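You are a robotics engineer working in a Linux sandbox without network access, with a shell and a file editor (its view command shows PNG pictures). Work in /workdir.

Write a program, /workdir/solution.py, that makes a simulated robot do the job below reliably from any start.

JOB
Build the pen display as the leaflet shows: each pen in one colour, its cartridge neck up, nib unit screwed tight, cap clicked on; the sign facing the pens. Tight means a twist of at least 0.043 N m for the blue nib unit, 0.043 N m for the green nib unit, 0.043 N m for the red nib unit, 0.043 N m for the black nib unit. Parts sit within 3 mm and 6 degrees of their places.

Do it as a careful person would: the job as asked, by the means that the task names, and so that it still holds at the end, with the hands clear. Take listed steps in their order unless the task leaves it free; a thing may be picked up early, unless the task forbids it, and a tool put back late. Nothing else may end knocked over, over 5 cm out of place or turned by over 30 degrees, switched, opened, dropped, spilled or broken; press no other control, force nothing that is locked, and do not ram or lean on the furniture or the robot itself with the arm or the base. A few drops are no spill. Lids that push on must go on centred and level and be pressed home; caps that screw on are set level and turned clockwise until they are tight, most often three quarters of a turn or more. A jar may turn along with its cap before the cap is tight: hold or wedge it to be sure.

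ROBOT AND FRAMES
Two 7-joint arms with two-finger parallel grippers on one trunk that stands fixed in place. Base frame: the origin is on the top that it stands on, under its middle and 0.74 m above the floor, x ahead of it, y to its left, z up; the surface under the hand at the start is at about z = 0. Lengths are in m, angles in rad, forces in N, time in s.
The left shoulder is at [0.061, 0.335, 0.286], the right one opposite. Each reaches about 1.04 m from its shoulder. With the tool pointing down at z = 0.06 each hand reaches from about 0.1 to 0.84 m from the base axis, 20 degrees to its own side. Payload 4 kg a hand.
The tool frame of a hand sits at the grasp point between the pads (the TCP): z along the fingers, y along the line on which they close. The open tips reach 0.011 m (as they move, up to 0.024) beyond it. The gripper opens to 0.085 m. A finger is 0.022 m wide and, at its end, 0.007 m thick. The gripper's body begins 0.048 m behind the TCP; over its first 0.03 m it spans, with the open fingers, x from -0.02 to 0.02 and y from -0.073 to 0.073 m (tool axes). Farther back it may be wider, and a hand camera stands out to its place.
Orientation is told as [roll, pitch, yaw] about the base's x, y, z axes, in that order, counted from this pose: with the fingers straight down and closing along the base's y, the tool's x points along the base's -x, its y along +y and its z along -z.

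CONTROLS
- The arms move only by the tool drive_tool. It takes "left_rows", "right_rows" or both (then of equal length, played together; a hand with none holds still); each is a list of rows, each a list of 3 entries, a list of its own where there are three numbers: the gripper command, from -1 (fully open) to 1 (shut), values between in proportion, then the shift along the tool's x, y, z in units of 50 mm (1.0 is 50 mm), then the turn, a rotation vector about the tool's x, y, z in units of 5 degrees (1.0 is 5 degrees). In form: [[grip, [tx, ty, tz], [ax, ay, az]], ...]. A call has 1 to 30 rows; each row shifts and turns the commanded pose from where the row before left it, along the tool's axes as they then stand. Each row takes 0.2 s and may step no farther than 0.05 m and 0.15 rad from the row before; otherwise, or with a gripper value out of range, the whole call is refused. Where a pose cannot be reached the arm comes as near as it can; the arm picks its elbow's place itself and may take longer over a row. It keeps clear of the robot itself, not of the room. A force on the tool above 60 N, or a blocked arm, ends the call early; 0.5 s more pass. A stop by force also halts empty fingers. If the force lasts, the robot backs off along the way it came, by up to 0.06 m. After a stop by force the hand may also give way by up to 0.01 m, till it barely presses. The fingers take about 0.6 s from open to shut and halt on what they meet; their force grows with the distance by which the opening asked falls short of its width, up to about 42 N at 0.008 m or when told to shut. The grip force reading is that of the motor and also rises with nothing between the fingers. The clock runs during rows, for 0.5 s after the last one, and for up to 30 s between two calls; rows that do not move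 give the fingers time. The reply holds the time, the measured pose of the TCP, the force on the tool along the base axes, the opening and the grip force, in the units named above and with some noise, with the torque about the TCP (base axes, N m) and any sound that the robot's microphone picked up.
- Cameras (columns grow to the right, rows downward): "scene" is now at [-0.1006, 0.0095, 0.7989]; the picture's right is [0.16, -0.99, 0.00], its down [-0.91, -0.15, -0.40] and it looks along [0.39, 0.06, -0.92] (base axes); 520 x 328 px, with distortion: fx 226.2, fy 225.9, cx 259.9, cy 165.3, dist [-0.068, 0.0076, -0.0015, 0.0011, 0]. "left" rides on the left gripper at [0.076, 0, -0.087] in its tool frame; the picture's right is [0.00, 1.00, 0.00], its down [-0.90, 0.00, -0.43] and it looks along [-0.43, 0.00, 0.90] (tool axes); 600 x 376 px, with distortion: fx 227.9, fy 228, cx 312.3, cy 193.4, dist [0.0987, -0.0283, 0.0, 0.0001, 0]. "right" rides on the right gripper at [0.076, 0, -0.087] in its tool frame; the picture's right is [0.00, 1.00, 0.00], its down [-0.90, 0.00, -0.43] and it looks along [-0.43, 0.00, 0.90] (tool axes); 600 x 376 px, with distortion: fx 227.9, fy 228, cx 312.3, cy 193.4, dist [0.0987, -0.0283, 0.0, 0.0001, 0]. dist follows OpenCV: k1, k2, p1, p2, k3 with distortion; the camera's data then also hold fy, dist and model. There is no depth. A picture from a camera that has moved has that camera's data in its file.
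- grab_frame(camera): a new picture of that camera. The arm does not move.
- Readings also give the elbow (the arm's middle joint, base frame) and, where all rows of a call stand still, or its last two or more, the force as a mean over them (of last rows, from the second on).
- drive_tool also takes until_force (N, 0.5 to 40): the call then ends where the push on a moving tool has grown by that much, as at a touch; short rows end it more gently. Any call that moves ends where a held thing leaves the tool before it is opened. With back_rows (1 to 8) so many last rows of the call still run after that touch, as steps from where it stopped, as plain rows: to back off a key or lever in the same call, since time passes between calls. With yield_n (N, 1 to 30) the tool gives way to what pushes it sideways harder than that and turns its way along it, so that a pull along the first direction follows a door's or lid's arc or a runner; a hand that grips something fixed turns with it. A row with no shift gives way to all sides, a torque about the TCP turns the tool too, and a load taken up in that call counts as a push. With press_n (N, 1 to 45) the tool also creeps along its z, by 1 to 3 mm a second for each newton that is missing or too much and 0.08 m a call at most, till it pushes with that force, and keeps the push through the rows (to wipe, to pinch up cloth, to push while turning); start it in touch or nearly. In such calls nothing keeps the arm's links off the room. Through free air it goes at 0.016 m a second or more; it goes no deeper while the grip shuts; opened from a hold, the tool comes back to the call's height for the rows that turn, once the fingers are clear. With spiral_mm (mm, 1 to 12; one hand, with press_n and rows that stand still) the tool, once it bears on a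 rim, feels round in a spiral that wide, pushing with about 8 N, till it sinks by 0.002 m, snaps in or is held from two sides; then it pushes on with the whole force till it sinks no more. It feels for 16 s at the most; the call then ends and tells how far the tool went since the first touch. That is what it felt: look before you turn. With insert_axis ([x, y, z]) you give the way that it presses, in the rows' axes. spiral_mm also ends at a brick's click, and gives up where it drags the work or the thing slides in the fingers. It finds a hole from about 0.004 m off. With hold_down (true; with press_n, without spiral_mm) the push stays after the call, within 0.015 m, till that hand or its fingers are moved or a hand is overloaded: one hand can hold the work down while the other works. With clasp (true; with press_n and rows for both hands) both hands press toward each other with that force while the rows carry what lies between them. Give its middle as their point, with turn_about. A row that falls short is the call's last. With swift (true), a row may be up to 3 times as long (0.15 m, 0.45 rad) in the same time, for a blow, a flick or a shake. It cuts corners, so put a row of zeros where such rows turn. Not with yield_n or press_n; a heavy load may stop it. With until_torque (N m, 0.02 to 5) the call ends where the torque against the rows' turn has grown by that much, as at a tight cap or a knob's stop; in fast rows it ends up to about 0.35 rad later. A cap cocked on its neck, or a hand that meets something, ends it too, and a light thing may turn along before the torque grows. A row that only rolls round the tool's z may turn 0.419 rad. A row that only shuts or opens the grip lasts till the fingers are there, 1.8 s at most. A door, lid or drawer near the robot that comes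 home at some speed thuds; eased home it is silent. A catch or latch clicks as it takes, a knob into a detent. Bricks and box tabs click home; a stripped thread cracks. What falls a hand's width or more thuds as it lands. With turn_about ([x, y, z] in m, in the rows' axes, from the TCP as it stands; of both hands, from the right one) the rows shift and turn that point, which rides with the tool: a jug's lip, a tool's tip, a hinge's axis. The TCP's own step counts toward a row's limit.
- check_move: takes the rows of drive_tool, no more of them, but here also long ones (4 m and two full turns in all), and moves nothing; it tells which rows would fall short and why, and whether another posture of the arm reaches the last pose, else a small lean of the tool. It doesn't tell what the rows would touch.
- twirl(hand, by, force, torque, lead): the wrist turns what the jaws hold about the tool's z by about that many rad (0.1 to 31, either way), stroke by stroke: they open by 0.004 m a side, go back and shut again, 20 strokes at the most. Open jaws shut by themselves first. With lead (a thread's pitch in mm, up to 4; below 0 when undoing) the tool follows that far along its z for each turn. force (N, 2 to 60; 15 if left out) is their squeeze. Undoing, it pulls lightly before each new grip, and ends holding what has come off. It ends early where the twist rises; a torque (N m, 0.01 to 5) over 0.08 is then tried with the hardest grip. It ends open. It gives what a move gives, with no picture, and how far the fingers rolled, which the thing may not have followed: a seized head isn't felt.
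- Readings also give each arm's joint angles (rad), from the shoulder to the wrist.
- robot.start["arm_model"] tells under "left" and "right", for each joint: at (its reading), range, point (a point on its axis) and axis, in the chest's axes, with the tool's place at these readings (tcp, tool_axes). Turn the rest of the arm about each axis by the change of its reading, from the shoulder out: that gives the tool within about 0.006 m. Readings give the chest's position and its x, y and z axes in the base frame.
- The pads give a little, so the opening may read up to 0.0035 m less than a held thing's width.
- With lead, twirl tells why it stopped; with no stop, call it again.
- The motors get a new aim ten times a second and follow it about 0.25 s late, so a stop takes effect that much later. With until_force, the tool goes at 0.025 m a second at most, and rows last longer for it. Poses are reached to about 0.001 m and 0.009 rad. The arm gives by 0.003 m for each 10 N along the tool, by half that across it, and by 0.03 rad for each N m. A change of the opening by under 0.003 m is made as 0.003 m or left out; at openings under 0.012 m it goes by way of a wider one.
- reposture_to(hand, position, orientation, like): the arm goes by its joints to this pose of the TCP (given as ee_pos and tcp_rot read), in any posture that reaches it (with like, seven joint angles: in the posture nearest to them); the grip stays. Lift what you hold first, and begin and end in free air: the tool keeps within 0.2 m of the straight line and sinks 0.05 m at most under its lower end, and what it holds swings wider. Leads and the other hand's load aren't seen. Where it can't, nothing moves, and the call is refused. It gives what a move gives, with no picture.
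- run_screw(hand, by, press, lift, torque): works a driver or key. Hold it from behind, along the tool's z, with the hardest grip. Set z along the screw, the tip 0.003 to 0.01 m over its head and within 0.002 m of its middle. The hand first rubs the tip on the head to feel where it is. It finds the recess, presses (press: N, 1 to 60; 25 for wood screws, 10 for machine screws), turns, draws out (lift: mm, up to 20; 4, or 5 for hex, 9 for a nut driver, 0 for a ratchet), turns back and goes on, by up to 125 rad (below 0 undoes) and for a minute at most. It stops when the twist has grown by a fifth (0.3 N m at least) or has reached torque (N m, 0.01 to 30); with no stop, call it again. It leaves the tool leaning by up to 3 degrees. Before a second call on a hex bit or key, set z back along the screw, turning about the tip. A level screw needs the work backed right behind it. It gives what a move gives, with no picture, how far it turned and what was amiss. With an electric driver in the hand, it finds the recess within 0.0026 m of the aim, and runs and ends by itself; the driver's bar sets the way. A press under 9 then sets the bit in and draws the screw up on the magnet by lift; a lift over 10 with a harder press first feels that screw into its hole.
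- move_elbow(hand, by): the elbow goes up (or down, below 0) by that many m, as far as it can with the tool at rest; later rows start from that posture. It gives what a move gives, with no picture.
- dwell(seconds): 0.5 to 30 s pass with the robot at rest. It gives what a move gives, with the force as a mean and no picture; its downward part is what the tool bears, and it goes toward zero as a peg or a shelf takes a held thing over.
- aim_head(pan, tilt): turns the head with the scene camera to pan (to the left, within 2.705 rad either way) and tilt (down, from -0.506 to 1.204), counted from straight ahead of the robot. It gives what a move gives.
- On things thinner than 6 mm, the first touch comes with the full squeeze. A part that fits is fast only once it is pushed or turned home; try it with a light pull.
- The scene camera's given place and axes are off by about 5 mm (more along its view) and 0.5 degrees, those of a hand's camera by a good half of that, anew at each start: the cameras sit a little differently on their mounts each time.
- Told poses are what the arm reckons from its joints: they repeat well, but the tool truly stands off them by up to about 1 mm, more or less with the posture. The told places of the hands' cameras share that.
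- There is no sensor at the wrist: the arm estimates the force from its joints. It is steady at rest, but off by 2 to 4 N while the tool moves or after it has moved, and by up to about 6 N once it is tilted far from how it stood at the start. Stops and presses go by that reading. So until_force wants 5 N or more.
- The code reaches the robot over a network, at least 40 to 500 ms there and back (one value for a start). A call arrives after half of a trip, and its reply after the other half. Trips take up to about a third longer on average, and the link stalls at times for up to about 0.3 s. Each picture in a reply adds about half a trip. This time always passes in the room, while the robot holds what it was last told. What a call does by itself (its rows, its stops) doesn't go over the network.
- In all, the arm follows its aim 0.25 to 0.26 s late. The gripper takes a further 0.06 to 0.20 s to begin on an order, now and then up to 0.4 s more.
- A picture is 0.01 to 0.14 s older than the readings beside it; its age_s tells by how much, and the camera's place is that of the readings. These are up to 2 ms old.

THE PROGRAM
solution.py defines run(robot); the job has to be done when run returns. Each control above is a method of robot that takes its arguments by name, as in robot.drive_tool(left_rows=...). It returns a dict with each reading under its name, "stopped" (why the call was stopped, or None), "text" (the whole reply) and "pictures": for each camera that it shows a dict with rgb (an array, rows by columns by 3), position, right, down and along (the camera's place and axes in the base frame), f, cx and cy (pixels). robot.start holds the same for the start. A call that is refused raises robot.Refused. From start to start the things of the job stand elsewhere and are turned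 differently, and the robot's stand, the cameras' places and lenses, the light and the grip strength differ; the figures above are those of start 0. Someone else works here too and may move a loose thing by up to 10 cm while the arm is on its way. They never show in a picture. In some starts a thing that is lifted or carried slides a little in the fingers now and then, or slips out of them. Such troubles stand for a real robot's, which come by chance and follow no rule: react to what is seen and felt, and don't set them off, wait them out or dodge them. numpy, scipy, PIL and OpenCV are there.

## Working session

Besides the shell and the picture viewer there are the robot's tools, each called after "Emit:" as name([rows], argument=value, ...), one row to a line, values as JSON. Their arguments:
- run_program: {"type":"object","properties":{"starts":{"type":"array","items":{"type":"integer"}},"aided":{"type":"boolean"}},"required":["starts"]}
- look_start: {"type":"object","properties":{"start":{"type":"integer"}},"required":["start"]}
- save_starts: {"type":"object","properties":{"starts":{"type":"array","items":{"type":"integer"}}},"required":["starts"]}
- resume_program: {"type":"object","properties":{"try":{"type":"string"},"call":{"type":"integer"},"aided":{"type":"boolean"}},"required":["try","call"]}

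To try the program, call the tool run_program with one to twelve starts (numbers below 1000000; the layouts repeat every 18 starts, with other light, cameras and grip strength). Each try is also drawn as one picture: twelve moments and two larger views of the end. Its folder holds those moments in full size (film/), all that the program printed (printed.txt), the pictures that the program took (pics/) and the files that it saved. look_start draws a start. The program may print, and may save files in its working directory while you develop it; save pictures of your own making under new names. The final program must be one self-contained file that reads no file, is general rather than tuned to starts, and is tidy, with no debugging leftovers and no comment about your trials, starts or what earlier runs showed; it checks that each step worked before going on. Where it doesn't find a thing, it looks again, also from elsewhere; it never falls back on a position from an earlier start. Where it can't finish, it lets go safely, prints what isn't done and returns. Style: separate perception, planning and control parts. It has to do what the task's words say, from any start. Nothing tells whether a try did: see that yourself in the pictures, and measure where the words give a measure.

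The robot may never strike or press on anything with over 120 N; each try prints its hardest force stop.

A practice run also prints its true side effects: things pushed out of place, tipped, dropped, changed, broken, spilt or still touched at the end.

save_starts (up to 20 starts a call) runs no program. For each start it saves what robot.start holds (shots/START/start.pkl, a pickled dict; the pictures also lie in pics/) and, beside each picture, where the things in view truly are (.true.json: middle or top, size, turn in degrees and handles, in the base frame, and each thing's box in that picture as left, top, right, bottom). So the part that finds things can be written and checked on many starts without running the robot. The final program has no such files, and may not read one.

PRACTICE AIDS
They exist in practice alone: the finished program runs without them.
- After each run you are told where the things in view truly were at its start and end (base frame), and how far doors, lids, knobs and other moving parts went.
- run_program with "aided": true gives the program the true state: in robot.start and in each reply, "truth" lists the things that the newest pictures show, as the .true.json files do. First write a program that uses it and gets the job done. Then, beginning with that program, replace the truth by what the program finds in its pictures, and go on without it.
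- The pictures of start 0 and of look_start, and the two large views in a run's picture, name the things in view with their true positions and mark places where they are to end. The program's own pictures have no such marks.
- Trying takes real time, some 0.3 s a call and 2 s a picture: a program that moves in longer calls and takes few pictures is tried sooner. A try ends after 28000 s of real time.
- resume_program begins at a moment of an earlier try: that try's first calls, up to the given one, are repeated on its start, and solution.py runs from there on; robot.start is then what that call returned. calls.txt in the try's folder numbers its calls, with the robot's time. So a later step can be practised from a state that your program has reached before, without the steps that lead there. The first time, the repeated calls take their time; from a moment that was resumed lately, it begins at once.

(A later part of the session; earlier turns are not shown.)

```bash
cd /workdir && cat dev/src/60_job.py && cat dev/src/00_head.py && cat dev/src/52_eyes.py
```

```text
# ======================================================================================================
# The job
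# ======================================================================================================

PATIENCE = 40       # the most steps spent on one part
OPEN, FASTENED, DOUBTED, DONE = range(4)


class Job:
    """Works through the leaflet's steps in their order, and checks each before the next.

    A part is open until it is fastened in its place, and done once it is seen there. If it isn't seen it is
    doubted, until the fingers have found it there.
    """

    def __init__(self, robot):
        self.worker = Worker(robot)
        self.scene = self.worker.scene
        self.stage = dict.fromkeys(self.scene.parts, OPEN)
        self.effort = dict.fromkeys(self.scene.parts, 0)
        self.setbacks_in_a_row = 0

    def advance(self, part):
        """Takes the next step toward having a part in its place."""
        worker, hand = self.worker, part.carrier
        if burdened := [other for other in worker.hands if other.held not in (None, part)]:
            worker.put_away(burdened[0])
        elif part.place is None:
            if not worker.search(part):
                self.effort[part] += PATIENCE // 5
                raise Setback(f'the {part.name} was not found')
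        elif part.carrier is self.scene.stand:
            (worker.screw if part.kind is NIB else worker.press)(part)
            self.stage[part] = DONE if self.stage[part] == DOUBTED else FASTENED
        elif hand not in worker.hands:
            worker.pick(worker.in_the_way(part) or part)
        elif self.setbacks_in_a_row % 6 == 5:
            worker.put_away(hand)
        elif upright_in_hand(part.place) and can_seat(hand, part.kind, self.scene.seat(part), part.place):
            worker.set_in(hand)
            self.stage[part] = FASTENED if part.kind in (BARREL, BOTTLE, SIGN) or part in worker.clicked else OPEN
        elif not upright_in_hand(part.place) and takeover(part.kind, part.place, hand.gap) is not None:
            worker.hand_over(hand)
        else:
            worker.put_away(hand)

    def urgency(self, part):
        """A part in hand or on the stand comes first, then one just lost, then the one that is easiest to grasp."""
        if part.place is None:
            return 30 + 3 * self.effort[part] if part.last_seen is None else 0
        if part.carrier is self.scene.stand or part.carrier in self.worker.hands:
            return -1
        return min((grasp.cost for grasp in self.worker.grasps(part)), default=25) + 3 * max(self.effort[part] - 2, 0)

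    def check(self, parts):
        """Looks at a step's parts from several sides, first from the front."""
        scene = self.scene
        middle = np.mean([transform(scene.seat(part), part.kind.length * Z) for part in parts], axis=0)
        sides = np.array([-Y, -X, Y, X]) @ scene.stand.pose[:3, :3].T
        views = self.worker.look(self.worker.nearest_hand(middle), middle + 0.04 * sides[:3], 0.17, 0.07 * sides[1:])
        if not scene.follow(scene.stand, views):
            self.worker.recover_stand()
            raise Setback('the stand was not where it had been seen')
        for part in parts:
            self.stage[part] = DONE if scene.shows_seated(part, views) else DOUBTED

    def complete(self, kind):
        """Carries out one step of the leaflet; False if the patience with a part has run out."""
        while parts := [part for part in self.scene.parts if part.kind is kind and self.stage[part] != DONE]:
            checkpoint(self)  # DEV
            left = [part for part in parts if self.stage[part] != FASTENED]
            part = min(left, key=self.urgency) if left else parts[0]
            self.effort[part] += 1
            if self.effort[part] > PATIENCE:
                return False
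            try:
                note('==', part.name if left else 'check', self.effort[part])  # DEV
                if self.setbacks_in_a_row % 4 == 2:
                    self.worker.regroup()
                if left:
                    self.advance(part)
                else:
                    self.check(parts)
                self.setbacks_in_a_row = 0
            except Setback as setback:
                print(f'Setback: {setback}.')
                self.setbacks_in_a_row += 1
        return True

    def carry_out(self):
        """Surveys the table and works through the steps, as far as that can be done."""
        for aside in (0, 0.05, -0.05):
            try:
                if resumed(self): break  # DEV
                self.worker.survey(aside)
                break
            except Setback as setback:
                print(f'Setback: {setback}.')
        else:
            return
        for kind in LEAFLET_STEPS:
            if not self.complete(kind):
                return

    def wind_up(self):
        """Puts down whatever is still held, takes the hands clear and tells what isn't done."""
        for hand in sorted(self.worker.hands, key=lambda hand: not hand.held):
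            for free in (self.worker.put_away, self.worker.put_away, self.worker.set_down, self.worker.set_down):
                try:
                    if hand.held:
                        free(hand)
                    self.worker.park(hand)
                    break
                except Setback as setback:
                    print(f'Setback: {setback}.')
        missing = [part.name for part in self.scene.parts if self.stage[part] != DONE]
        print('Not done: ' + ', '.join(missing) + '.' if missing else 'The display is built.')


def run(robot):
    robot = watched(robot)  # DEV
    job = Job(robot)
    job.carry_out()
    job.wind_up()
"""Builds the pen display that the leaflet shows, with a two-armed robot.

The leaflet's steps are: barrels into the stand, cartridges neck up, nib units screwed on, caps clicked on,
ink bottles into their wells, and the sign into its slot with its print toward the pens.

The file has five parts: geometry, models of the things, perception, planning and control. The job at the end
ties them together. Poses are 4 x 4 matrices in the base frame, and lengths are in metres unless told otherwise.
"""
import functools
import itertools
from dataclasses import dataclass, replace

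import cv2
import numpy as np
from scipy import ndimage
from scipy.spatial.transform import Rotation

MM = 0.001
DEG = np.pi / 180
X, Y, Z = np.eye(3)


# ======================================================================================================
# Geometry
# ======================================================================================================

def unit(vectors):
    vectors = np.asarray(vectors, float)
    return vectors / np.maximum(np.linalg.norm(vectors, axis=-1, keepdims=True), 1e-12)


def angle_between(a, b):
    return float(np.arccos(np.clip(unit(a) @ unit(b), -1, 1)))


def skew(v):
    """The matrix of the cross product with a vector."""
    return np.array([[0, -v[2], v[1]], [v[2], 0, -v[0]], [-v[1], v[0], 0]])


def shift(vector):
    pose = np.eye(4)
    pose[:3, 3] = vector
    return pose


def turn(rotation_vector):
    pose = np.eye(4)
    angle = np.linalg.norm(rotation_vector)
    if angle > 1e-12:
        k = skew(np.asarray(rotation_vector) / angle)
        pose[:3, :3] += np.sin(angle) * k + (1 - np.cos(angle)) * k @ k
    return pose


def rotation_of(pose):
    return Rotation.from_matrix(pose[:3, :3]).as_rotvec()


def inverse(pose):
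    result = np.eye(4)
    result[:3, :3] = pose[:3, :3].T
    result[:3, 3] = -pose[:3, 3] @ pose[:3, :3]
    return result


def transform(pose, points):
    return np.asarray(points) @ pose[:3, :3].T + pose[:3, 3]


def origin(pose):
    return pose[:3, 3]


def axis(pose):
    return pose[:3, 2]


def yaw_of(pose):
    return float(np.arctan2(pose[1, 0], pose[0, 0]))


def on_table(pose):
    """The level pose on the table that lies under a pose."""
    return shift(origin(pose) * [1, 1, 0]) @ turn(Z * yaw_of(pose))


def heading(angle):
    """The level direction at an angle from x."""
    return np.array([np.cos(angle), np.sin(angle), 0.0])


def pose_along(position, z_axis, x_hint):
    """The pose at a position with the given z axis and its x axis as near to the hint as can be."""
    pose = shift(position)
    pose[:3, 2] = unit(z_axis)
    pose[:3, 1] = unit(np.cross(z_axis, x_hint))
    pose[:3, 0] = np.cross(pose[:3, 1], pose[:3, 2])
    return pose


def swing(a, b):
    """The rotation vector of the shortest turn from one direction to another."""
    return unit(np.cross(a, b)) * angle_between(a, b)


def distance(a, b):
    return float(np.linalg.norm(origin(a) - origin(b)))


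def distance_from_segment(points, a, b):
    """How near any of the points comes to the segment between two ends."""
    shares = np.clip((points - a) @ (b - a) / ((b - a) @ (b - a)), 0, 1)
    return float(np.linalg.norm(points - a - np.outer(shares, b - a), axis=1).min())


# What the hands keep clear of until the table has been seen, and the places at which they look.
UNSEEN = Thing('whatever stands on the table', Shape([box((0, 800), (-800, 800), (0, 115), 'grey')]), np.eye(4))
OVERVIEW = {'left': ((0.34, 0.4), (0.34, 0.2), (0.34, 0.2), (0.3, 0), (0.3, 0)),
            'right': ((0.3, -0.45), (0.3, -0.25), (0.46, -0.45), (0.34, -0.25), (0.3, -0.05), (0.3, -0.05))}
AHEAD = {'left': (0.25, 0.05), 'right': (-0.15, -0.45)}
OVER_STAND = np.array([(0.04, 0, 0), (-0.04, 0, 0), (0, 0.03, 0), (0, -0.03, 0)])
AROUND_BOARD = np.c_[[(0.11, 0.07), (0.11, -0.07), (0, -0.09), (-0.11, -0.07), (-0.11, 0.07), (0, 0.09)], np.zeros(6)]
SWEEP = np.mgrid[0.17:0.4:0.21, -0.5:0.51:0.2].reshape(2, -1).T


class Lookout:
    """Moves the hands about the table and looks through their cameras, to keep the scene up to date."""

    def __init__(self, robot):
        readings = dict(robot.start)
        self.hands = self.left, self.right = [Hand(robot, readings, name) for name in ('left', 'right')]
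        self.left.other, self.right.other = self.right, self.left
        self.scene, self.unseen, self.board_home = Scene(), [UNSEEN], None

    def reach(self, hand, goal, then=()):
        """Takes a hand past all things to a pose from which it can go on to some more; False if there is no way."""
        return hand.travel(goal, self.scene.known(hand.held) + self.unseen, then)

    def park(self, hand):
        """Takes a hand out of the other's way."""
        if distance(hand.pose, hand.parking) > 0.03 and not self.reach(hand, hand.parking):
            hand.withdraw(0.05)
            if not self.reach(hand, hand.parking):
                hand.go_home()
                self.reach(hand, hand.parking)
        if not hand.held:
            hand.open(OPEN_GAP)

    def regroup(self):
        """Parks both hands and takes the strain out of the arms' postures."""
        for hand in sorted(self.hands, key=lambda hand: bool(hand.held)):
            self.park(hand)
            if distance(hand.pose, hand.parking) < 0.03:
                hand.reposture(hand.parking)

    def look(self, hand, targets, height, seen_from=()):
        """Views of places from a height above them, each from another side; those out of reach are left out."""
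        self.park(hand.other)
        views, sides = [], list(seen_from)
        for target in targets:
            target = np.r_[target, 0][:3]
            eyes = [target + side for side in sides[-3:]]
            options = outlooks(hand, target, self.scene.known(hand.held), height, eyes)
            if any(self.reach(hand, tool) for tool in options[:16]):
                views.append(hand.view())
                sides.append(views[-1].eye - target)
        return views

    def nearest_hand(self, place):
        """The empty hand that can best look at a place."""
        over = shift(np.r_[place[:2], 0.2])
        return min(self.hands, key=lambda hand: bool(hand.held) - hand.side * place[1] + distance(hand.pose, over) / 5)

    def survey(self, aside):
        """Finds the furniture, calibrates both cameras on the stand and finds the parts.

        The viewpoints are shifted so far aside from the usual ones.
        """
        scene, views, self.unseen = self.scene, [], [UNSEEN]
        for thing in scene.parts + scene.furniture:
            thing.lose()
        for hand in self.hands:
            hand.line(shift([0.38, origin(hand.pose)[1], 0.36]) @ shift(-origin(hand.pose)) @ hand.pose, 0.045)
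        for hand in self.hands:
            views += self.look(hand, np.add(OVERVIEW[hand.name], aside), 0.34)
            for y in np.add(AHEAD[hand.name], aside):
                if self.reach(hand, looking([0.4, y, 0.42], [0.48, y, 0], X)):
                    views.append(hand.view())
        if not scene.find_furniture([scene.stand, scene.leaflet], views):
            raise Setback('the stand and the leaflet were not both seen')
        for hand in (self.right, self.left):
            for _ in range(3):
                views += self.look(hand, transform(scene.stand.pose, OVER_STAND), 0.23)
                scene.find_furniture([scene.stand], views[-2:])
                if scene.calibrate(hand.mount, views):
                    break
        if not scene.find_furniture([scene.rack, scene.board], views):
            raise Setback('the rack and the peg board were not both seen')
        scene.find_furniture([scene.leaflet, scene.tray], views)
        views += self.look(self.left, [scene.rack.centre + aside * Y] * 3, 0.23)
        scene.follow(scene.rack, views[-3:])
        scene.find_racked(views)
        if scene.part(SIGN, *SIGN.colours).place is None:
            raise Setback('the sign was not seen in the rack')
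        self.unseen = []
        close = self.look(self.right, transform(scene.board.pose, AROUND_BOARD), 0.21)
        for thing in (scene.stand, scene.board, scene.tray):
            if thing.place is not None:
                scene.follow(thing, close)
        scene.find([part for part in scene.parts if part.place is None], views + close)
        self.board_home = scene.board.pose

    def recover_stand(self):
        """Looks for the stand after it wasn't seen where it had been."""
        stand = self.scene.stand
        self.scene.follow(stand, self.look(self.nearest_hand(stand.centre), [stand.centre] * 2, 0.3))

    def look_around(self, place):
        """Looks at a bit of the table from several sides, for the parts that are missing or have moved."""
        views, nearest = [], self.nearest_hand(place)
        for hand in (nearest, nearest.other):
            if len(views) < 3 and not hand.held:
                hand.open(OPEN_GAP)
                views += self.look(hand, np.add(place[:2], [(0, 0), (0, 0.04), (0, -0.04), (0, 0)]), 0.23)
        if views:
            self.scene.review(np.r_[place[:2], 0], views, None, 0.15)
            self.scene.find([part for part in self.scene.parts if part.place is None], views)

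    def search(self, part):
        """Looks for a part where it was last seen, then all over the table; False if it isn't found."""
        places = [*SWEEP, *(thing.centre[:2] for thing in (self.scene.stand, self.scene.rack, self.scene.board))]
        if part.last_seen is not None:
            places = sorted([part.last_seen[:2], *places], key=lambda place: np.linalg.norm(place - part.last_seen[:2]))
        for place in places:
            self.look_around(place)
            if part.place is not None:
                return True
        part.last_seen, self.scene.doubts[part] = None, []
        return False

    def look_across(self, hand):
        """Measures with the other camera, looking across the fingers, how a part sits in a hand; gives the view."""
        part, viewer = hand.held, hand.other
        self.park(viewer)
        if not self.reach(hand, showing(hand)):
            raise Setback(f'the {part.name} could not be held out')
        target = transform(part.pose, Z * min(part.kind.top_grip, part.kind.length * 0.8) / 2)
        eyes = [target + unit([0, -hand.side, 1]) * (part.shape.high[1] + away) for away in (0.16, 0.18, 0.21)]
        if not any(self.reach(viewer, looking(eye, target, top)) for eye in eyes for top in (X, X + Z)):
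            raise Setback(f'the {part.name} could not be looked at')
        view = viewer.view()
        place, score = fit_held(view, hand.pose, part, IN_FINGERS)
        note('inspect', part.name, score, place_change(part.place, place), part_error(part, hand.pose @ place))  # DEV
        if score < CLEAR and (held := self.scene.identify(part, view, score)) is not part:
            hand.held = held
            raise Setback(f'the {held.name} was taken for the {part.name}')
        if score > (DISTINCT if distance(place, part.place) > 6 * MM else FAINT):
            part.place = centred(place, part.kind)
        elif part.kind is not SIGN:
            raise Setback(f'the {part.name} was not made out in the fingers')
        return view

    def inspect(self, hand):
        """Measures how a part sits upright in a hand, looking across the fingers and then along them.

        In the second view the fingers centre the part, so it shows by how much the two arms disagree.
        """
        part, first, tool = hand.held, self.look_across(hand), hand.pose
        if part.kind is SIGN or not self.reach(hand, tool @ turn(-Z * np.sign(tool[2, 1]) * 90 * DEG)):
            return
        seen, score = fit_held(hand.other.view(), hand.pose, part, ACROSS_FINGERS, SLIPS[:1])
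        place = centred(seen, part.kind)
        note('inspect2', score, place_change(place, seen), place_change(part.place, place))  # DEV
        if score > FAINT and distance(seen, place) < 3 * MM:
            part.place, disagreement = place, shift(origin(hand.pose @ seen) - origin(hand.pose @ place))
            part.place = centred(fit_held(first, disagreement @ tool, part, IN_FINGERS, SLIPS[:1])[0], part.kind)
```

```bash
cd /workdir && cat dev/src/44_grasps.py
```

```text
STAND_OFF = 75 * MM                     # from how far a hand comes straight up to a part
STATION = np.array([0.33, 0, 0.26])     # where the hands meet, to look at a part or to pass it on
AMPLE = 4 * MM                          # room beside the fingers beyond which more is no better
BOARD_LEEWAY = 38 * MM                  # how far from its first place the peg board may be left
PEG_GAP = 26 * MM


@dataclass(frozen=True, eq=False)
class Grip:
    """A way to hold a part: the tool's pose in the part's frame, and a cost for how far it is from the best way."""
    cost: float
    tool: np.ndarray
    width: float
    opening: float

    def tips(self):
        """Points around the ends of the open fingers, in the part's frame."""
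        return transform(self.tool, [(x, side * (self.opening / 2 + y), fingertip(self.opening))
                                     for x in np.linspace(-11, 11, 5) * MM for y in (0, 7.5 * MM) for side in (-1, 1)])


@dataclass
class Approach:
    """A pose of a hand at a part, to which it comes along its fingers from a pose that stands off."""
    cost: float
    hand: object
    tool: np.ndarray
    stand_off: np.ndarray


@dataclass
class Grasp(Approach):
    """A grip applied to a part where it is, with the room that the fingers have there."""
    grip: Grip
    room: float


@dataclass
class Drag(Approach):
    """A stroke of the shut fingertips that moves a lying part, by rolling or by pushing it."""
    stroke: np.ndarray
    move: np.ndarray
    rolling: bool


def top_grip(kind, extra=0.0, yaw=0.0, pitch=0.0):
    """The tool's pose over a part's upper end, the fingers closing along a direction, and the width that they meet."""
    height = kind.top_grip + extra
    width = kind.width(height, kind.length)
    tips = pose_along(Z * height, -Z, heading(yaw + np.pi / 2)) @ turn(Y * pitch)
    return tips @ shift(-Z * fingertip(width)), width


def yaws_of(kind):
    """The turns about its axis at which a part presents itself alike to the fingers."""
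    return np.linspace(0, 2 * np.pi, kind.flats or 12, endpoint=False)


def upright_in_hand(place):
    """Whether a part at a place in the fingers points its lower end away from the hand."""
    return axis(place)[2] < -np.cos(42 * DEG) and abs(axis(place)[1]) < 0.25


def takeover(kind, place, gap):
    """The other hand's pose, in the holding tool's frame, for taking a part by its upper end; None without room."""
    holder = [Thing('gripper', gripper(round(gap / MM)), np.eye(4)), Thing('wrist', WRIST, np.eye(4))]
    for extra in np.array([0, 2, 4, 6]) * MM:
        tool, width = top_grip(kind, extra, np.pi / 2)
        tool = pose_along(origin(place), axis(place), Y) @ tool
        poses = [tool @ shift(-Z * back) for back in (0, 0.02)]
        points = np.vstack([swept(poses, tool_points(round(width / MM) + more, True)) for more in (0, 14)])
        if clearance(points, holder, 2.5 * MM) > 2.4 * MM:
            return tool
    return None


@functools.cache
def top_grips(kind):
    """The ways to take a part by its upper end. Leaning ones serve where an upright hand can't reach."""
    return [Grip(extra / 4 + abs(pitch) / 12 + (spare < 12), *top_grip(kind, extra * MM, yaw, pitch * DEG),
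                 kind.width(kind.top_grip, kind.length) + spare * MM)
            for extra, yaw, pitch, spare in itertools.product((0, 4), yaws_of(kind), range(-36, 37, 12), (14, 8))]


@functools.cache
def side_grips(kind):
    """The ways to pinch a part from the side, its frame's x pointing down. The best leave its upper end free."""
    grips, best = [], min(kind.top_grip - 14 * MM, kind.length / 2)
    heights = best + np.array([0, -3, -6, -10, -16, 3, 8, 14, 20, 27]) * MM
    for height, pitch, depth, flip in itertools.product(heights, (0, 15, -15, 30, -30), (6, 3.5, 1.5), (1, -1)):
        width = kind.width(height - 11 * MM, height + 11 * MM)
        if not -3 * MM < height < kind.length - 3 * MM or (depth == 1.5) != (width < 8 * MM) or width < 6 * MM:
            continue
        tool = (pose_along(Z * height, X, flip * Z) @ turn(Y * pitch * DEG)
                @ shift(Z * (depth * MM - fingertip(width))))
        blocking = takeover(kind, inverse(shift(Z * 2 * MM) @ tool), width) is None
        cost = abs(height - best) / (10 * MM) + abs(pitch) / 20 + (depth == 3.5) + 6 * blocking
        for roll, spare, aside in itertools.product((0, 15, -15, 30, -30), (16, 11, 7), (0, 2.5, -2.5)):
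            if spare > 7 or not aside:
                grips.append(Grip(cost + abs(roll) / 15 + (16 - spare) / 6 + abs(aside) / 3,
                                  turn(Z * roll * DEG) @ tool @ shift(Y * aside * MM), width, width + spare * MM))
    return grips


def crowding(room):
    """The cost of leaving the fingers little room."""
    return 0.5 * ((AMPLE - room) / MM) ** 2


def rough_grasps(kind, pose, things, most=np.inf):
    """Grips on a part, judged by the room at the fingertips alone: least cost, own cost, grip and tool pose."""
    frames = [(pose, top_grips(kind))]
    if axis(pose)[2] < 0.8 and kind is not SIGN:
        frames.append((pose_along(origin(pose), axis(pose), -Z), side_grips(kind)))
    options = []
    for frame, grips in frames:
        grips = [grip for grip in grips if grip.cost < most]
        tools, tips = frame @ [grip.tool for grip in grips], transform(frame, [grip.tips for grip in grips])
        rooms = clearances(tips.reshape(-1, 3), things, AMPLE).reshape(len(grips), -1).min(1)
        rooms = np.minimum(rooms, tips[..., 2].min(1) + 1.5 * MM)
        tilts = np.arccos(np.clip(-tools[:, 2, 2], -1, 1)) / DEG
        costs = [grip.cost for grip in grips] + np.maximum(tilts - 15, 0) / 15
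        options += [(costs[i] + crowding(rooms[i]), costs[i], grips[i], tools[i])
                    for i in np.flatnonzero((rooms > 0) & (tilts < 50))]
    return sorted(options, key=lambda option: option[0])


def room_for(tool, grip, things):
    """How far the fingers stay from other things as they come in and close."""
    wide, shut = (tool_points(round(gap / MM), True) for gap in (grip.opening, grip.width))
    room = AMPLE
    for points, back in ((wide, 0), (shut, 0), (wide, 0.012), (wide, 0.03), (wide, 0.05)):
        points = transform(tool @ shift(-Z * back), points)
        room = clearance(points, things, min(room, points[:, 2].min() + 1.5 * MM))
        if room < 0:
            break
    return room


def column(hand):
    """The base and the upper arm of a parked hand, as an obstacle."""
    return Thing('column', COLUMN, shift(hand.arm.shoulder * [1, 1, 0]))


def stand_off(hand, tool, gap, things):
    """The nearest pose behind a tool's pose that is free enough to travel to; None if there is none."""
    body = tool_points(round(gap / MM), False)
    if clearance(transform(tool, body), [column(hand.other)], MARGIN) < MARGIN:
        return None
    for back in STAND_OFF + np.arange(4) * 25 * MM:
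        pose = tool @ shift(-Z * back)
        room = clearance(transform(pose, body), things + [column(hand.other)], MARGIN)
        if room < 2 * MM or hand.arm.ease(pose) < 0:
            break
        if room == MARGIN:
            return pose
    return None


def effort(hand, tool):
    """The cost of working at a pose with a hand, which should keep to its own side and off the other arm's base."""
    apart = np.linalg.norm((origin(tool) - hand.other.arm.shoulder)[:2])
    return awkwardness(hand, tool) + 20 * max(-hand.side * origin(tool)[1], 0) + 100 * max(0.16 - apart, 0)


def repeats(tool, tried):
    """How often a pose much like this one has been tried."""
    return sum(np.abs(tool - other)[:3, :3].max() < 0.2 and distance(tool, other) < 8 * MM for other in tried)


def bar(found):
    """The cost that an approach has to beat to be among the best few."""
    return found[5].cost if len(found) > 5 else np.inf


def seat_yaws(kind):
    return [0.0] if kind is SIGN else yaws_of(kind)


def can_seat(hand, kind, seat, place):
    """Whether a hand can bring a part at a place in its fingers to a seat."""
    return any(awkwardness(hand, seat @ turn(Z * yaw) @ inverse(place)) < np.inf for yaw in seat_yaws(kind))


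def plan_grasps(hands, part, seat, things, tried=()):
    """The best few ways to pick a part up on its way to a seat, the best first."""
    kind, found = part.kind, []
    near = [thing for thing in things if np.linalg.norm(thing.centre - part.centre) < thing.shape.radius + 0.3]
    takers = [hand.other for hand in hands if can_seat(hand.other, kind, seat, inverse(top_grip(kind)[0]))]
    for least, cost, grip, tool in rough_grasps(kind, part.pose, near):
        if least > bar(found):
            break
        able = [hand for hand in hands if least + effort(hand, tool) < bar(found)]
        if not able or (room := room_for(tool, grip, near)) < 0:
            continue
        for hand in able:
            if (outer := stand_off(hand, tool, grip.opening, near + [part])) is not None:
                place = inverse(grip.tool)
                direct = can_seat(hand, kind, seat, place) if upright_in_hand(place) else hand.other in takers
                total = cost + crowding(room) + effort(hand, tool) + 3 * repeats(tool, tried) + 8 * (not direct)
                total += constraint(hand, seat @ grip.tool) if kind is SIGN else 0
                found.append(Grasp(total, hand, tool, outer, grip, room))
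        found.sort(key=lambda grasp: grasp.cost)
    return found[:12]


def gripped(place, kind, gap, sense=1):
    """A part's place once the fingers have closed and turned its flats to them.

    A barrel that keeps the fingers wider than its flats do sits turned between them, in one sense or the other.
    """
    place = pose_along(origin(place) * [1, 0, 1], axis(place) * [1, 0, 1], Y if place[1, 0] > 0 else -Y)
    twist = np.interp(gap / MM, [17.4, 18.2, 19, 19.3], [0, 9, 16, 30]) * DEG if kind is BARREL else 0
    return place @ turn(Z * sense * twist)


def drag_moves(hands, part, things):
    """Level shifts along or across a lying part that lead, by one or two, to where it is easier to grasp."""
    def slides(start, line, lengths):
        for way in (line, -line):
            for length in range(4, lengths[-1] + 1, 4):
                if clearance(body + start + length * MM * way, things, AMPLE) < leeway:
                    break
                if length in lengths:
                    yield length * MM * way

    def cost_after(*moves):
        least = np.inf
        for cost, _, _, tool in rough_grasps(part.kind, shift(sum(moves)) @ part.pose, things, 2.5)[:12]:
            if cost + 1 < least:
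                least = min(least, cost + min(effort(hand, tool) for hand in hands))
        return least + sum(2 + np.linalg.norm(move) / (30 * MM) for move in moves)

    body = transform(part.pose, part.shape.hull(4 * MM))
    body = body[body[:, 2] > body[:, 2].min() + 5 * MM]
    leeway, options = min(clearance(body, things, AMPLE), 0) - 0.7 * MM, []
    yaw = np.arctan2(axis(part.pose)[1], axis(part.pose)[0])
    lengths = ((12, 20, 32, 48, 68, 96), (8, 12, 16, 24, 36, 52))
    for quarter, askew in ((0, 0), (0, 12), (0, -12), (1, 0), (1, 20), (1, -20)):
        first, second = (heading(yaw + angle * DEG) for angle in (90 * quarter + askew, 90 - 90 * quarter))
        for move in slides(0, first, lengths[quarter]):
            cost = cost_after(move)
            if cost > 8:
                cost = min([cost] + [cost_after(move, more) for more in slides(move, second, lengths[1 - quarter])])
            options.append((cost + abs(askew) / 12, move))
    return sorted((option for option in options if option[0] < np.inf), key=lambda option: option[0])


class Face:
    """The end of the shut fingers, turned for a stroke: its frame has x ahead and z down, and leans away."""

    def __init__(self, ahead, quarter, lean, sway):
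        self.cost = lean / 20 + abs(sway) / 15
        self.frame = pose_along(np.zeros(3), -Z, ahead) @ turn(-Y * lean * DEG) @ turn(X * sway * DEG)
        self.tool = self.frame @ turn(Z * quarter * 90 * DEG) @ shift(-Z * fingertip(0))
        self.half_length, half_width = np.roll([11 * MM, 7.5 * MM], quarter)
        self.lowest = -np.sign(self.frame[2, 1].round(3)) * half_width


def rolls(part, move, face):
    """Ways to roll a part sideways under the fingertips, as far as their end is long: cost, tool, stroke and move."""
    low, high, radius, *_ = max(part.kind.profile, key=lambda section: section[2] + (section[1] - section[0]) / 20)
    ahead, (forward, sideways, _) = unit(move), face.frame[:3, :3].T
    middle = transform(part.pose, Z * (low + high) / 2 * MM)
    contact = middle + radius * MM * unit(np.cross(forward, np.cross(Z, ahead)))
    for length, aside in itertools.product(np.array([19, 13, 9, 5]) * MM, np.array([0, 5, -5]) * MM):
        if length < 2 * face.half_length and abs(ahead @ axis(part.pose)) < 0.1:
            rolled = min(length - 1 * MM, np.linalg.norm(move))
            place = contact + (face.half_length - length) * forward + (aside - face.lowest) * sideways
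            yield (abs(aside) / (8 * MM) + 3 * (np.linalg.norm(move) / rolled - 1), shift(place) @ face.tool,
                   rolled * (ahead + forward), rolled * ahead)


def lead(points, ahead, part):
    """How far some points can go in a direction before the first of them meets a part."""
    local = inverse(part.pose)
    return 100 * (part.shape.cast(transform(local, part.centre - 100 * ahead), transform(local, points))[1].min() - 1)


def pushes(part, move, face):
    """Ways to push a part from behind with the fingertips: cost, tool, stroke and move.

    A push is the better, the less the place of the contact depends on the fingers' exact height.
    """
    ahead, fingers = unit(move), tool_points(0, True)
    fingers = transform(face.tool, fingers[fingers[:, 2] > 0])
    top = transform(part.pose, part.shape.hull(2 * MM))[:, 2].max()
    for depth, aside in itertools.product((14, 11, 8, 6), (0, 3, -3, 6, -6)):
        place = part.centre - 0.08 * ahead + aside * MM * np.cross(Z, ahead)
        place[2] = max(top - depth * MM, 3 * MM) - fingers[:, 2].min()
        soonest, latest = (lead(fingers + place + rise * MM * Z, ahead, part) for rise in (-1, 3))
        if latest < min(soonest + 12 * MM, 0.1):
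            cost = abs(aside) / 4 + (14 - depth) / 4 + (latest - soonest) / (4 * MM)
            tool = shift(place + (soonest - 2.5 * MM) * ahead) @ face.tool
            yield cost, tool, move + (latest - soonest + 3.5 * MM) * ahead, move


def room_along(tool, stroke, sinking, things):
    """How far the shut fingers stay from other things as they come in, make a stroke and leave."""
    room, points = AMPLE, tool_points(0, True)
    for depths, group in (((sinking,), points[points[:, 2] > -25 * MM][::3]), ((sinking, -0.02, -0.05), points)):
        poses = [shift(share * stroke) @ tool @ shift(Z * depth) for depth in depths for share in np.linspace(0, 1, 5)]
        if room > 0:
            room = clearance(swept(poses, group), things, room)
    return room


def plan_drags(hands, part, things, tried):
    """The best few ways to bring a hemmed-in part into the open, the best first."""
    near = [thing for thing in things if np.linalg.norm(thing.centre - part.centre) < thing.shape.radius + 0.35]
    options, found = [], []
    for later, wanted in drag_moves(hands, part, near)[:12]:
        for turns in itertools.product(range(4), (0, 20, 35), (0, 12, -12, 25, -25)):
            face = Face(unit(wanted), *turns)
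            options += [(later + face.cost + effort(hand, shift(part.centre) @ face.tool), hand, wanted, face)
                        for hand in hands]
    for least, hand, wanted, face in sorted(options, key=lambda option: option[0]):
        if least >= bar(found):
            break
        ways = [(*way, method is rolls) for method in (pushes, rolls) for way in method(part, wanted, face)]
        for cost, tool, stroke, move, rolling in ways:
            cost += least + 3 * repeats(tool, tried)
            if cost < bar(found) and (room := room_along(tool, stroke, 2 * MM * rolling, near)) > 0.5 * MM:
                outers = [stand_off(hand, end, 0, near) for end in (tool, shift(stroke) @ tool)]
                if all(outer is not None for outer in outers) and hand.arm.ease(shift(stroke) @ tool) > 0:
                    found.append(Drag(cost + crowding(room) / 2, hand, tool, outers[0], stroke, move, rolling))
                    found.sort(key=lambda drag: drag.cost)
    return found[:8]


def rides(part, board):
    """Whether a part rests on the peg board, and so moves with it."""
    return board.clearance(np.array([[*part.centre[:2], BOARD_TOP / 2]]))[0] < 0


def board_moves(part, board, home, things):
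    """Shifts that take the peg board away from a part, the most helpful first.

    They leave the board near its home, and shove no other part into a corner.
    """
    def gap(body, move):
        return min(board.clearance(body - move).min(), 0.05)

    fixed, options = [thing for thing in things if thing.kind is None], []
    own, *lying = [transform(thing.pose, thing.shape.hull(4 * MM)) for thing in [part] + things
                   if thing.kind and not rides(thing, board)]
    outline = transform(board.pose, BOARD.hull(8 * MM))
    leeway = min(clearance(outline, fixed, 8 * MM), 5 * MM)
    for angle, length in itertools.product(np.arange(0, 360, 22.5) * DEG, (20, 30, 40)):
        move = heading(yaw_of(board.pose) + angle) * length * MM
        shoved = [body + move for body in lying if gap(body, move) < min(gap(body, 0), 3 * MM) - 1 * MM]
        if (np.linalg.norm(origin(board.pose) + move - origin(home)) < BOARD_LEEWAY
                and gap(own, move) > gap(own, 0) + 12 * MM
                and clearance(np.vstack([outline + move / 2, outline + move]), fixed, 8 * MM) >= leeway
                and all(clearance(body, fixed, 0.02) == 0.02 for body in shoved)):
            options.append((12 * MM * len(shoved) - gap(own, move), move))
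    return [move for _, move in sorted(options, key=lambda option: option[0])]


def plan_board_shifts(hands, part, board, home, things):
    """Ways to slide the peg board, by one of its pegs, away from a part that lies beside it; the best first."""
    grip, found = Grip(0, np.eye(4), PEG_WIDTH + 2 * AMPLE, PEG_GAP), []
    staying = [thing for thing in things + [part] if not (thing.kind and rides(thing, board))]
    moves = board_moves(part, board, home, things + [column(hand) for hand in hands])
    for (rank, move), peg, yaw in itertools.product(enumerate(moves[:3]), np.vstack(ROWS), yaws_of(BARREL)):
        top = transform(board.pose, peg + (BOARD_TOP + 4 * MM) * Z)
        tool = pose_along(top, -Z, heading(yaw)) @ shift(-Z * fingertip(PEG_WIDTH))
        cost = rank + np.linalg.norm(np.cross(top - origin(board.pose), unit(move))) / (30 * MM)
        hand = min(hands, key=lambda hand: effort(hand, tool))
        cost += max(effort(hand, end) for end in (tool, shift(move) @ tool))
        if (cost < bar(found) and room_for(tool, grip, things + [part, board]) > 2.5 * MM
                and all(room_for(shift(share * move) @ tool, grip, staying) > 2.5 * MM for share in (0.5, 1))
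                and (outer := stand_off(hand, tool, PEG_GAP, things)) is not None):
            found.append(Drag(cost, hand, tool, outer, move, move, False))
            found.sort(key=lambda drag: drag.cost)
    return found[:8]


def showing(hand):
    """The pose in which a hand holds its part out at the station for the other hand's camera."""
    return pose_along(STATION, [0, -hand.side, -1], X) @ shift(-origin(hand.held.place))


def offering(hand):
    """The pose in which a hand that holds a part from the side points it at the other hand."""
    place = hand.held.place
    lean = np.arccos(-axis(place)[2]) / 2
    inward = np.array([0, -hand.side * np.sin(lean), -np.cos(lean)])
    return pose_along(STATION, inward, np.sign(axis(place)[0]) * Z) @ shift(-origin(place))


def corner_first(seat, side, tilt, across, along, height):
    """A pose of the sign that is tilted about a lower corner and shifted from its seat; in degrees and millimetres."""
    corner = side * Y * SIGN.shape(*SIGN.colours).high[1]
    return (seat @ shift(corner + np.array([across, side * along, height]) * MM) @ turn(-side * X * tilt * DEG)
            @ shift(-corner))


def seatings(hands, kind, seat, place, opening, things):
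    """The hands, and the turns about its axis, with which a part at a place in the fingers can be brought to a seat."""
    options = []
    for hand, yaw in itertools.product(hands, seat_yaws(kind)):
        tool = seat @ turn(Z * yaw) @ inverse(place)
        room = clearance(transform(tool, tool_points(round(opening / MM), True)), things, 20 * MM)
        cost = max(awkwardness(hand, shift(Z * rise) @ tool) for rise in (0, 0.08)) + (20 - room / MM) / 8
        if room > 2 * MM and cost < np.inf:
            options.append((cost + 5 * distance(hand.pose, tool), hand, yaw))
    return [option[1:] for option in sorted(options, key=lambda option: option[0])]


def free_places(hand, things):
    """Poses of the tool that bring its part to rest on a clear bit of the table, the nearest first."""
    part = hand.held
    along = Z if upright_in_hand(part.place) else X
    level = pose_along(np.zeros(3), along, Y) @ inverse(pose_along(origin(part.place), axis(part.place), Y))
    level = level if level[2, 2] < 0 else turn(X * np.pi) @ level
    hull = transform(level @ part.place, part.shape.hull(4 * MM))
    level = shift(-np.r_[hull.mean(0)[:2], hull[:, 2].min()]) @ level
    spots = np.mgrid[0.16:0.45:0.02, -0.5:0.51:0.02, :1].reshape(3, -1).T
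    room = clearances(spots + 5 * MM * Z, things, 0.075)
    ease = np.array([hand.arm.ease(pose_along(spot, -Z, X)) for spot in spots])
    costs = np.linalg.norm(spots - origin(hand.pose), axis=1) + 20 * (0.075 - room) + 10 * np.maximum(0.04 - ease, 0)
    tools = [shift(spot) @ turn(Z * yaw) @ level for spot in spots[np.argsort(costs)[:24:3]] for yaw in yaws_of(BARREL)]
    body = np.vstack([tool_points(round(hand.gap / MM) + 12, False), transform(part.place, part.shape.hull(4 * MM))])
    return [tool for tool in tools
            if awkwardness(hand, tool) < 2 and clearance(transform(tool, body), things, 0.01) > 0.005]
```

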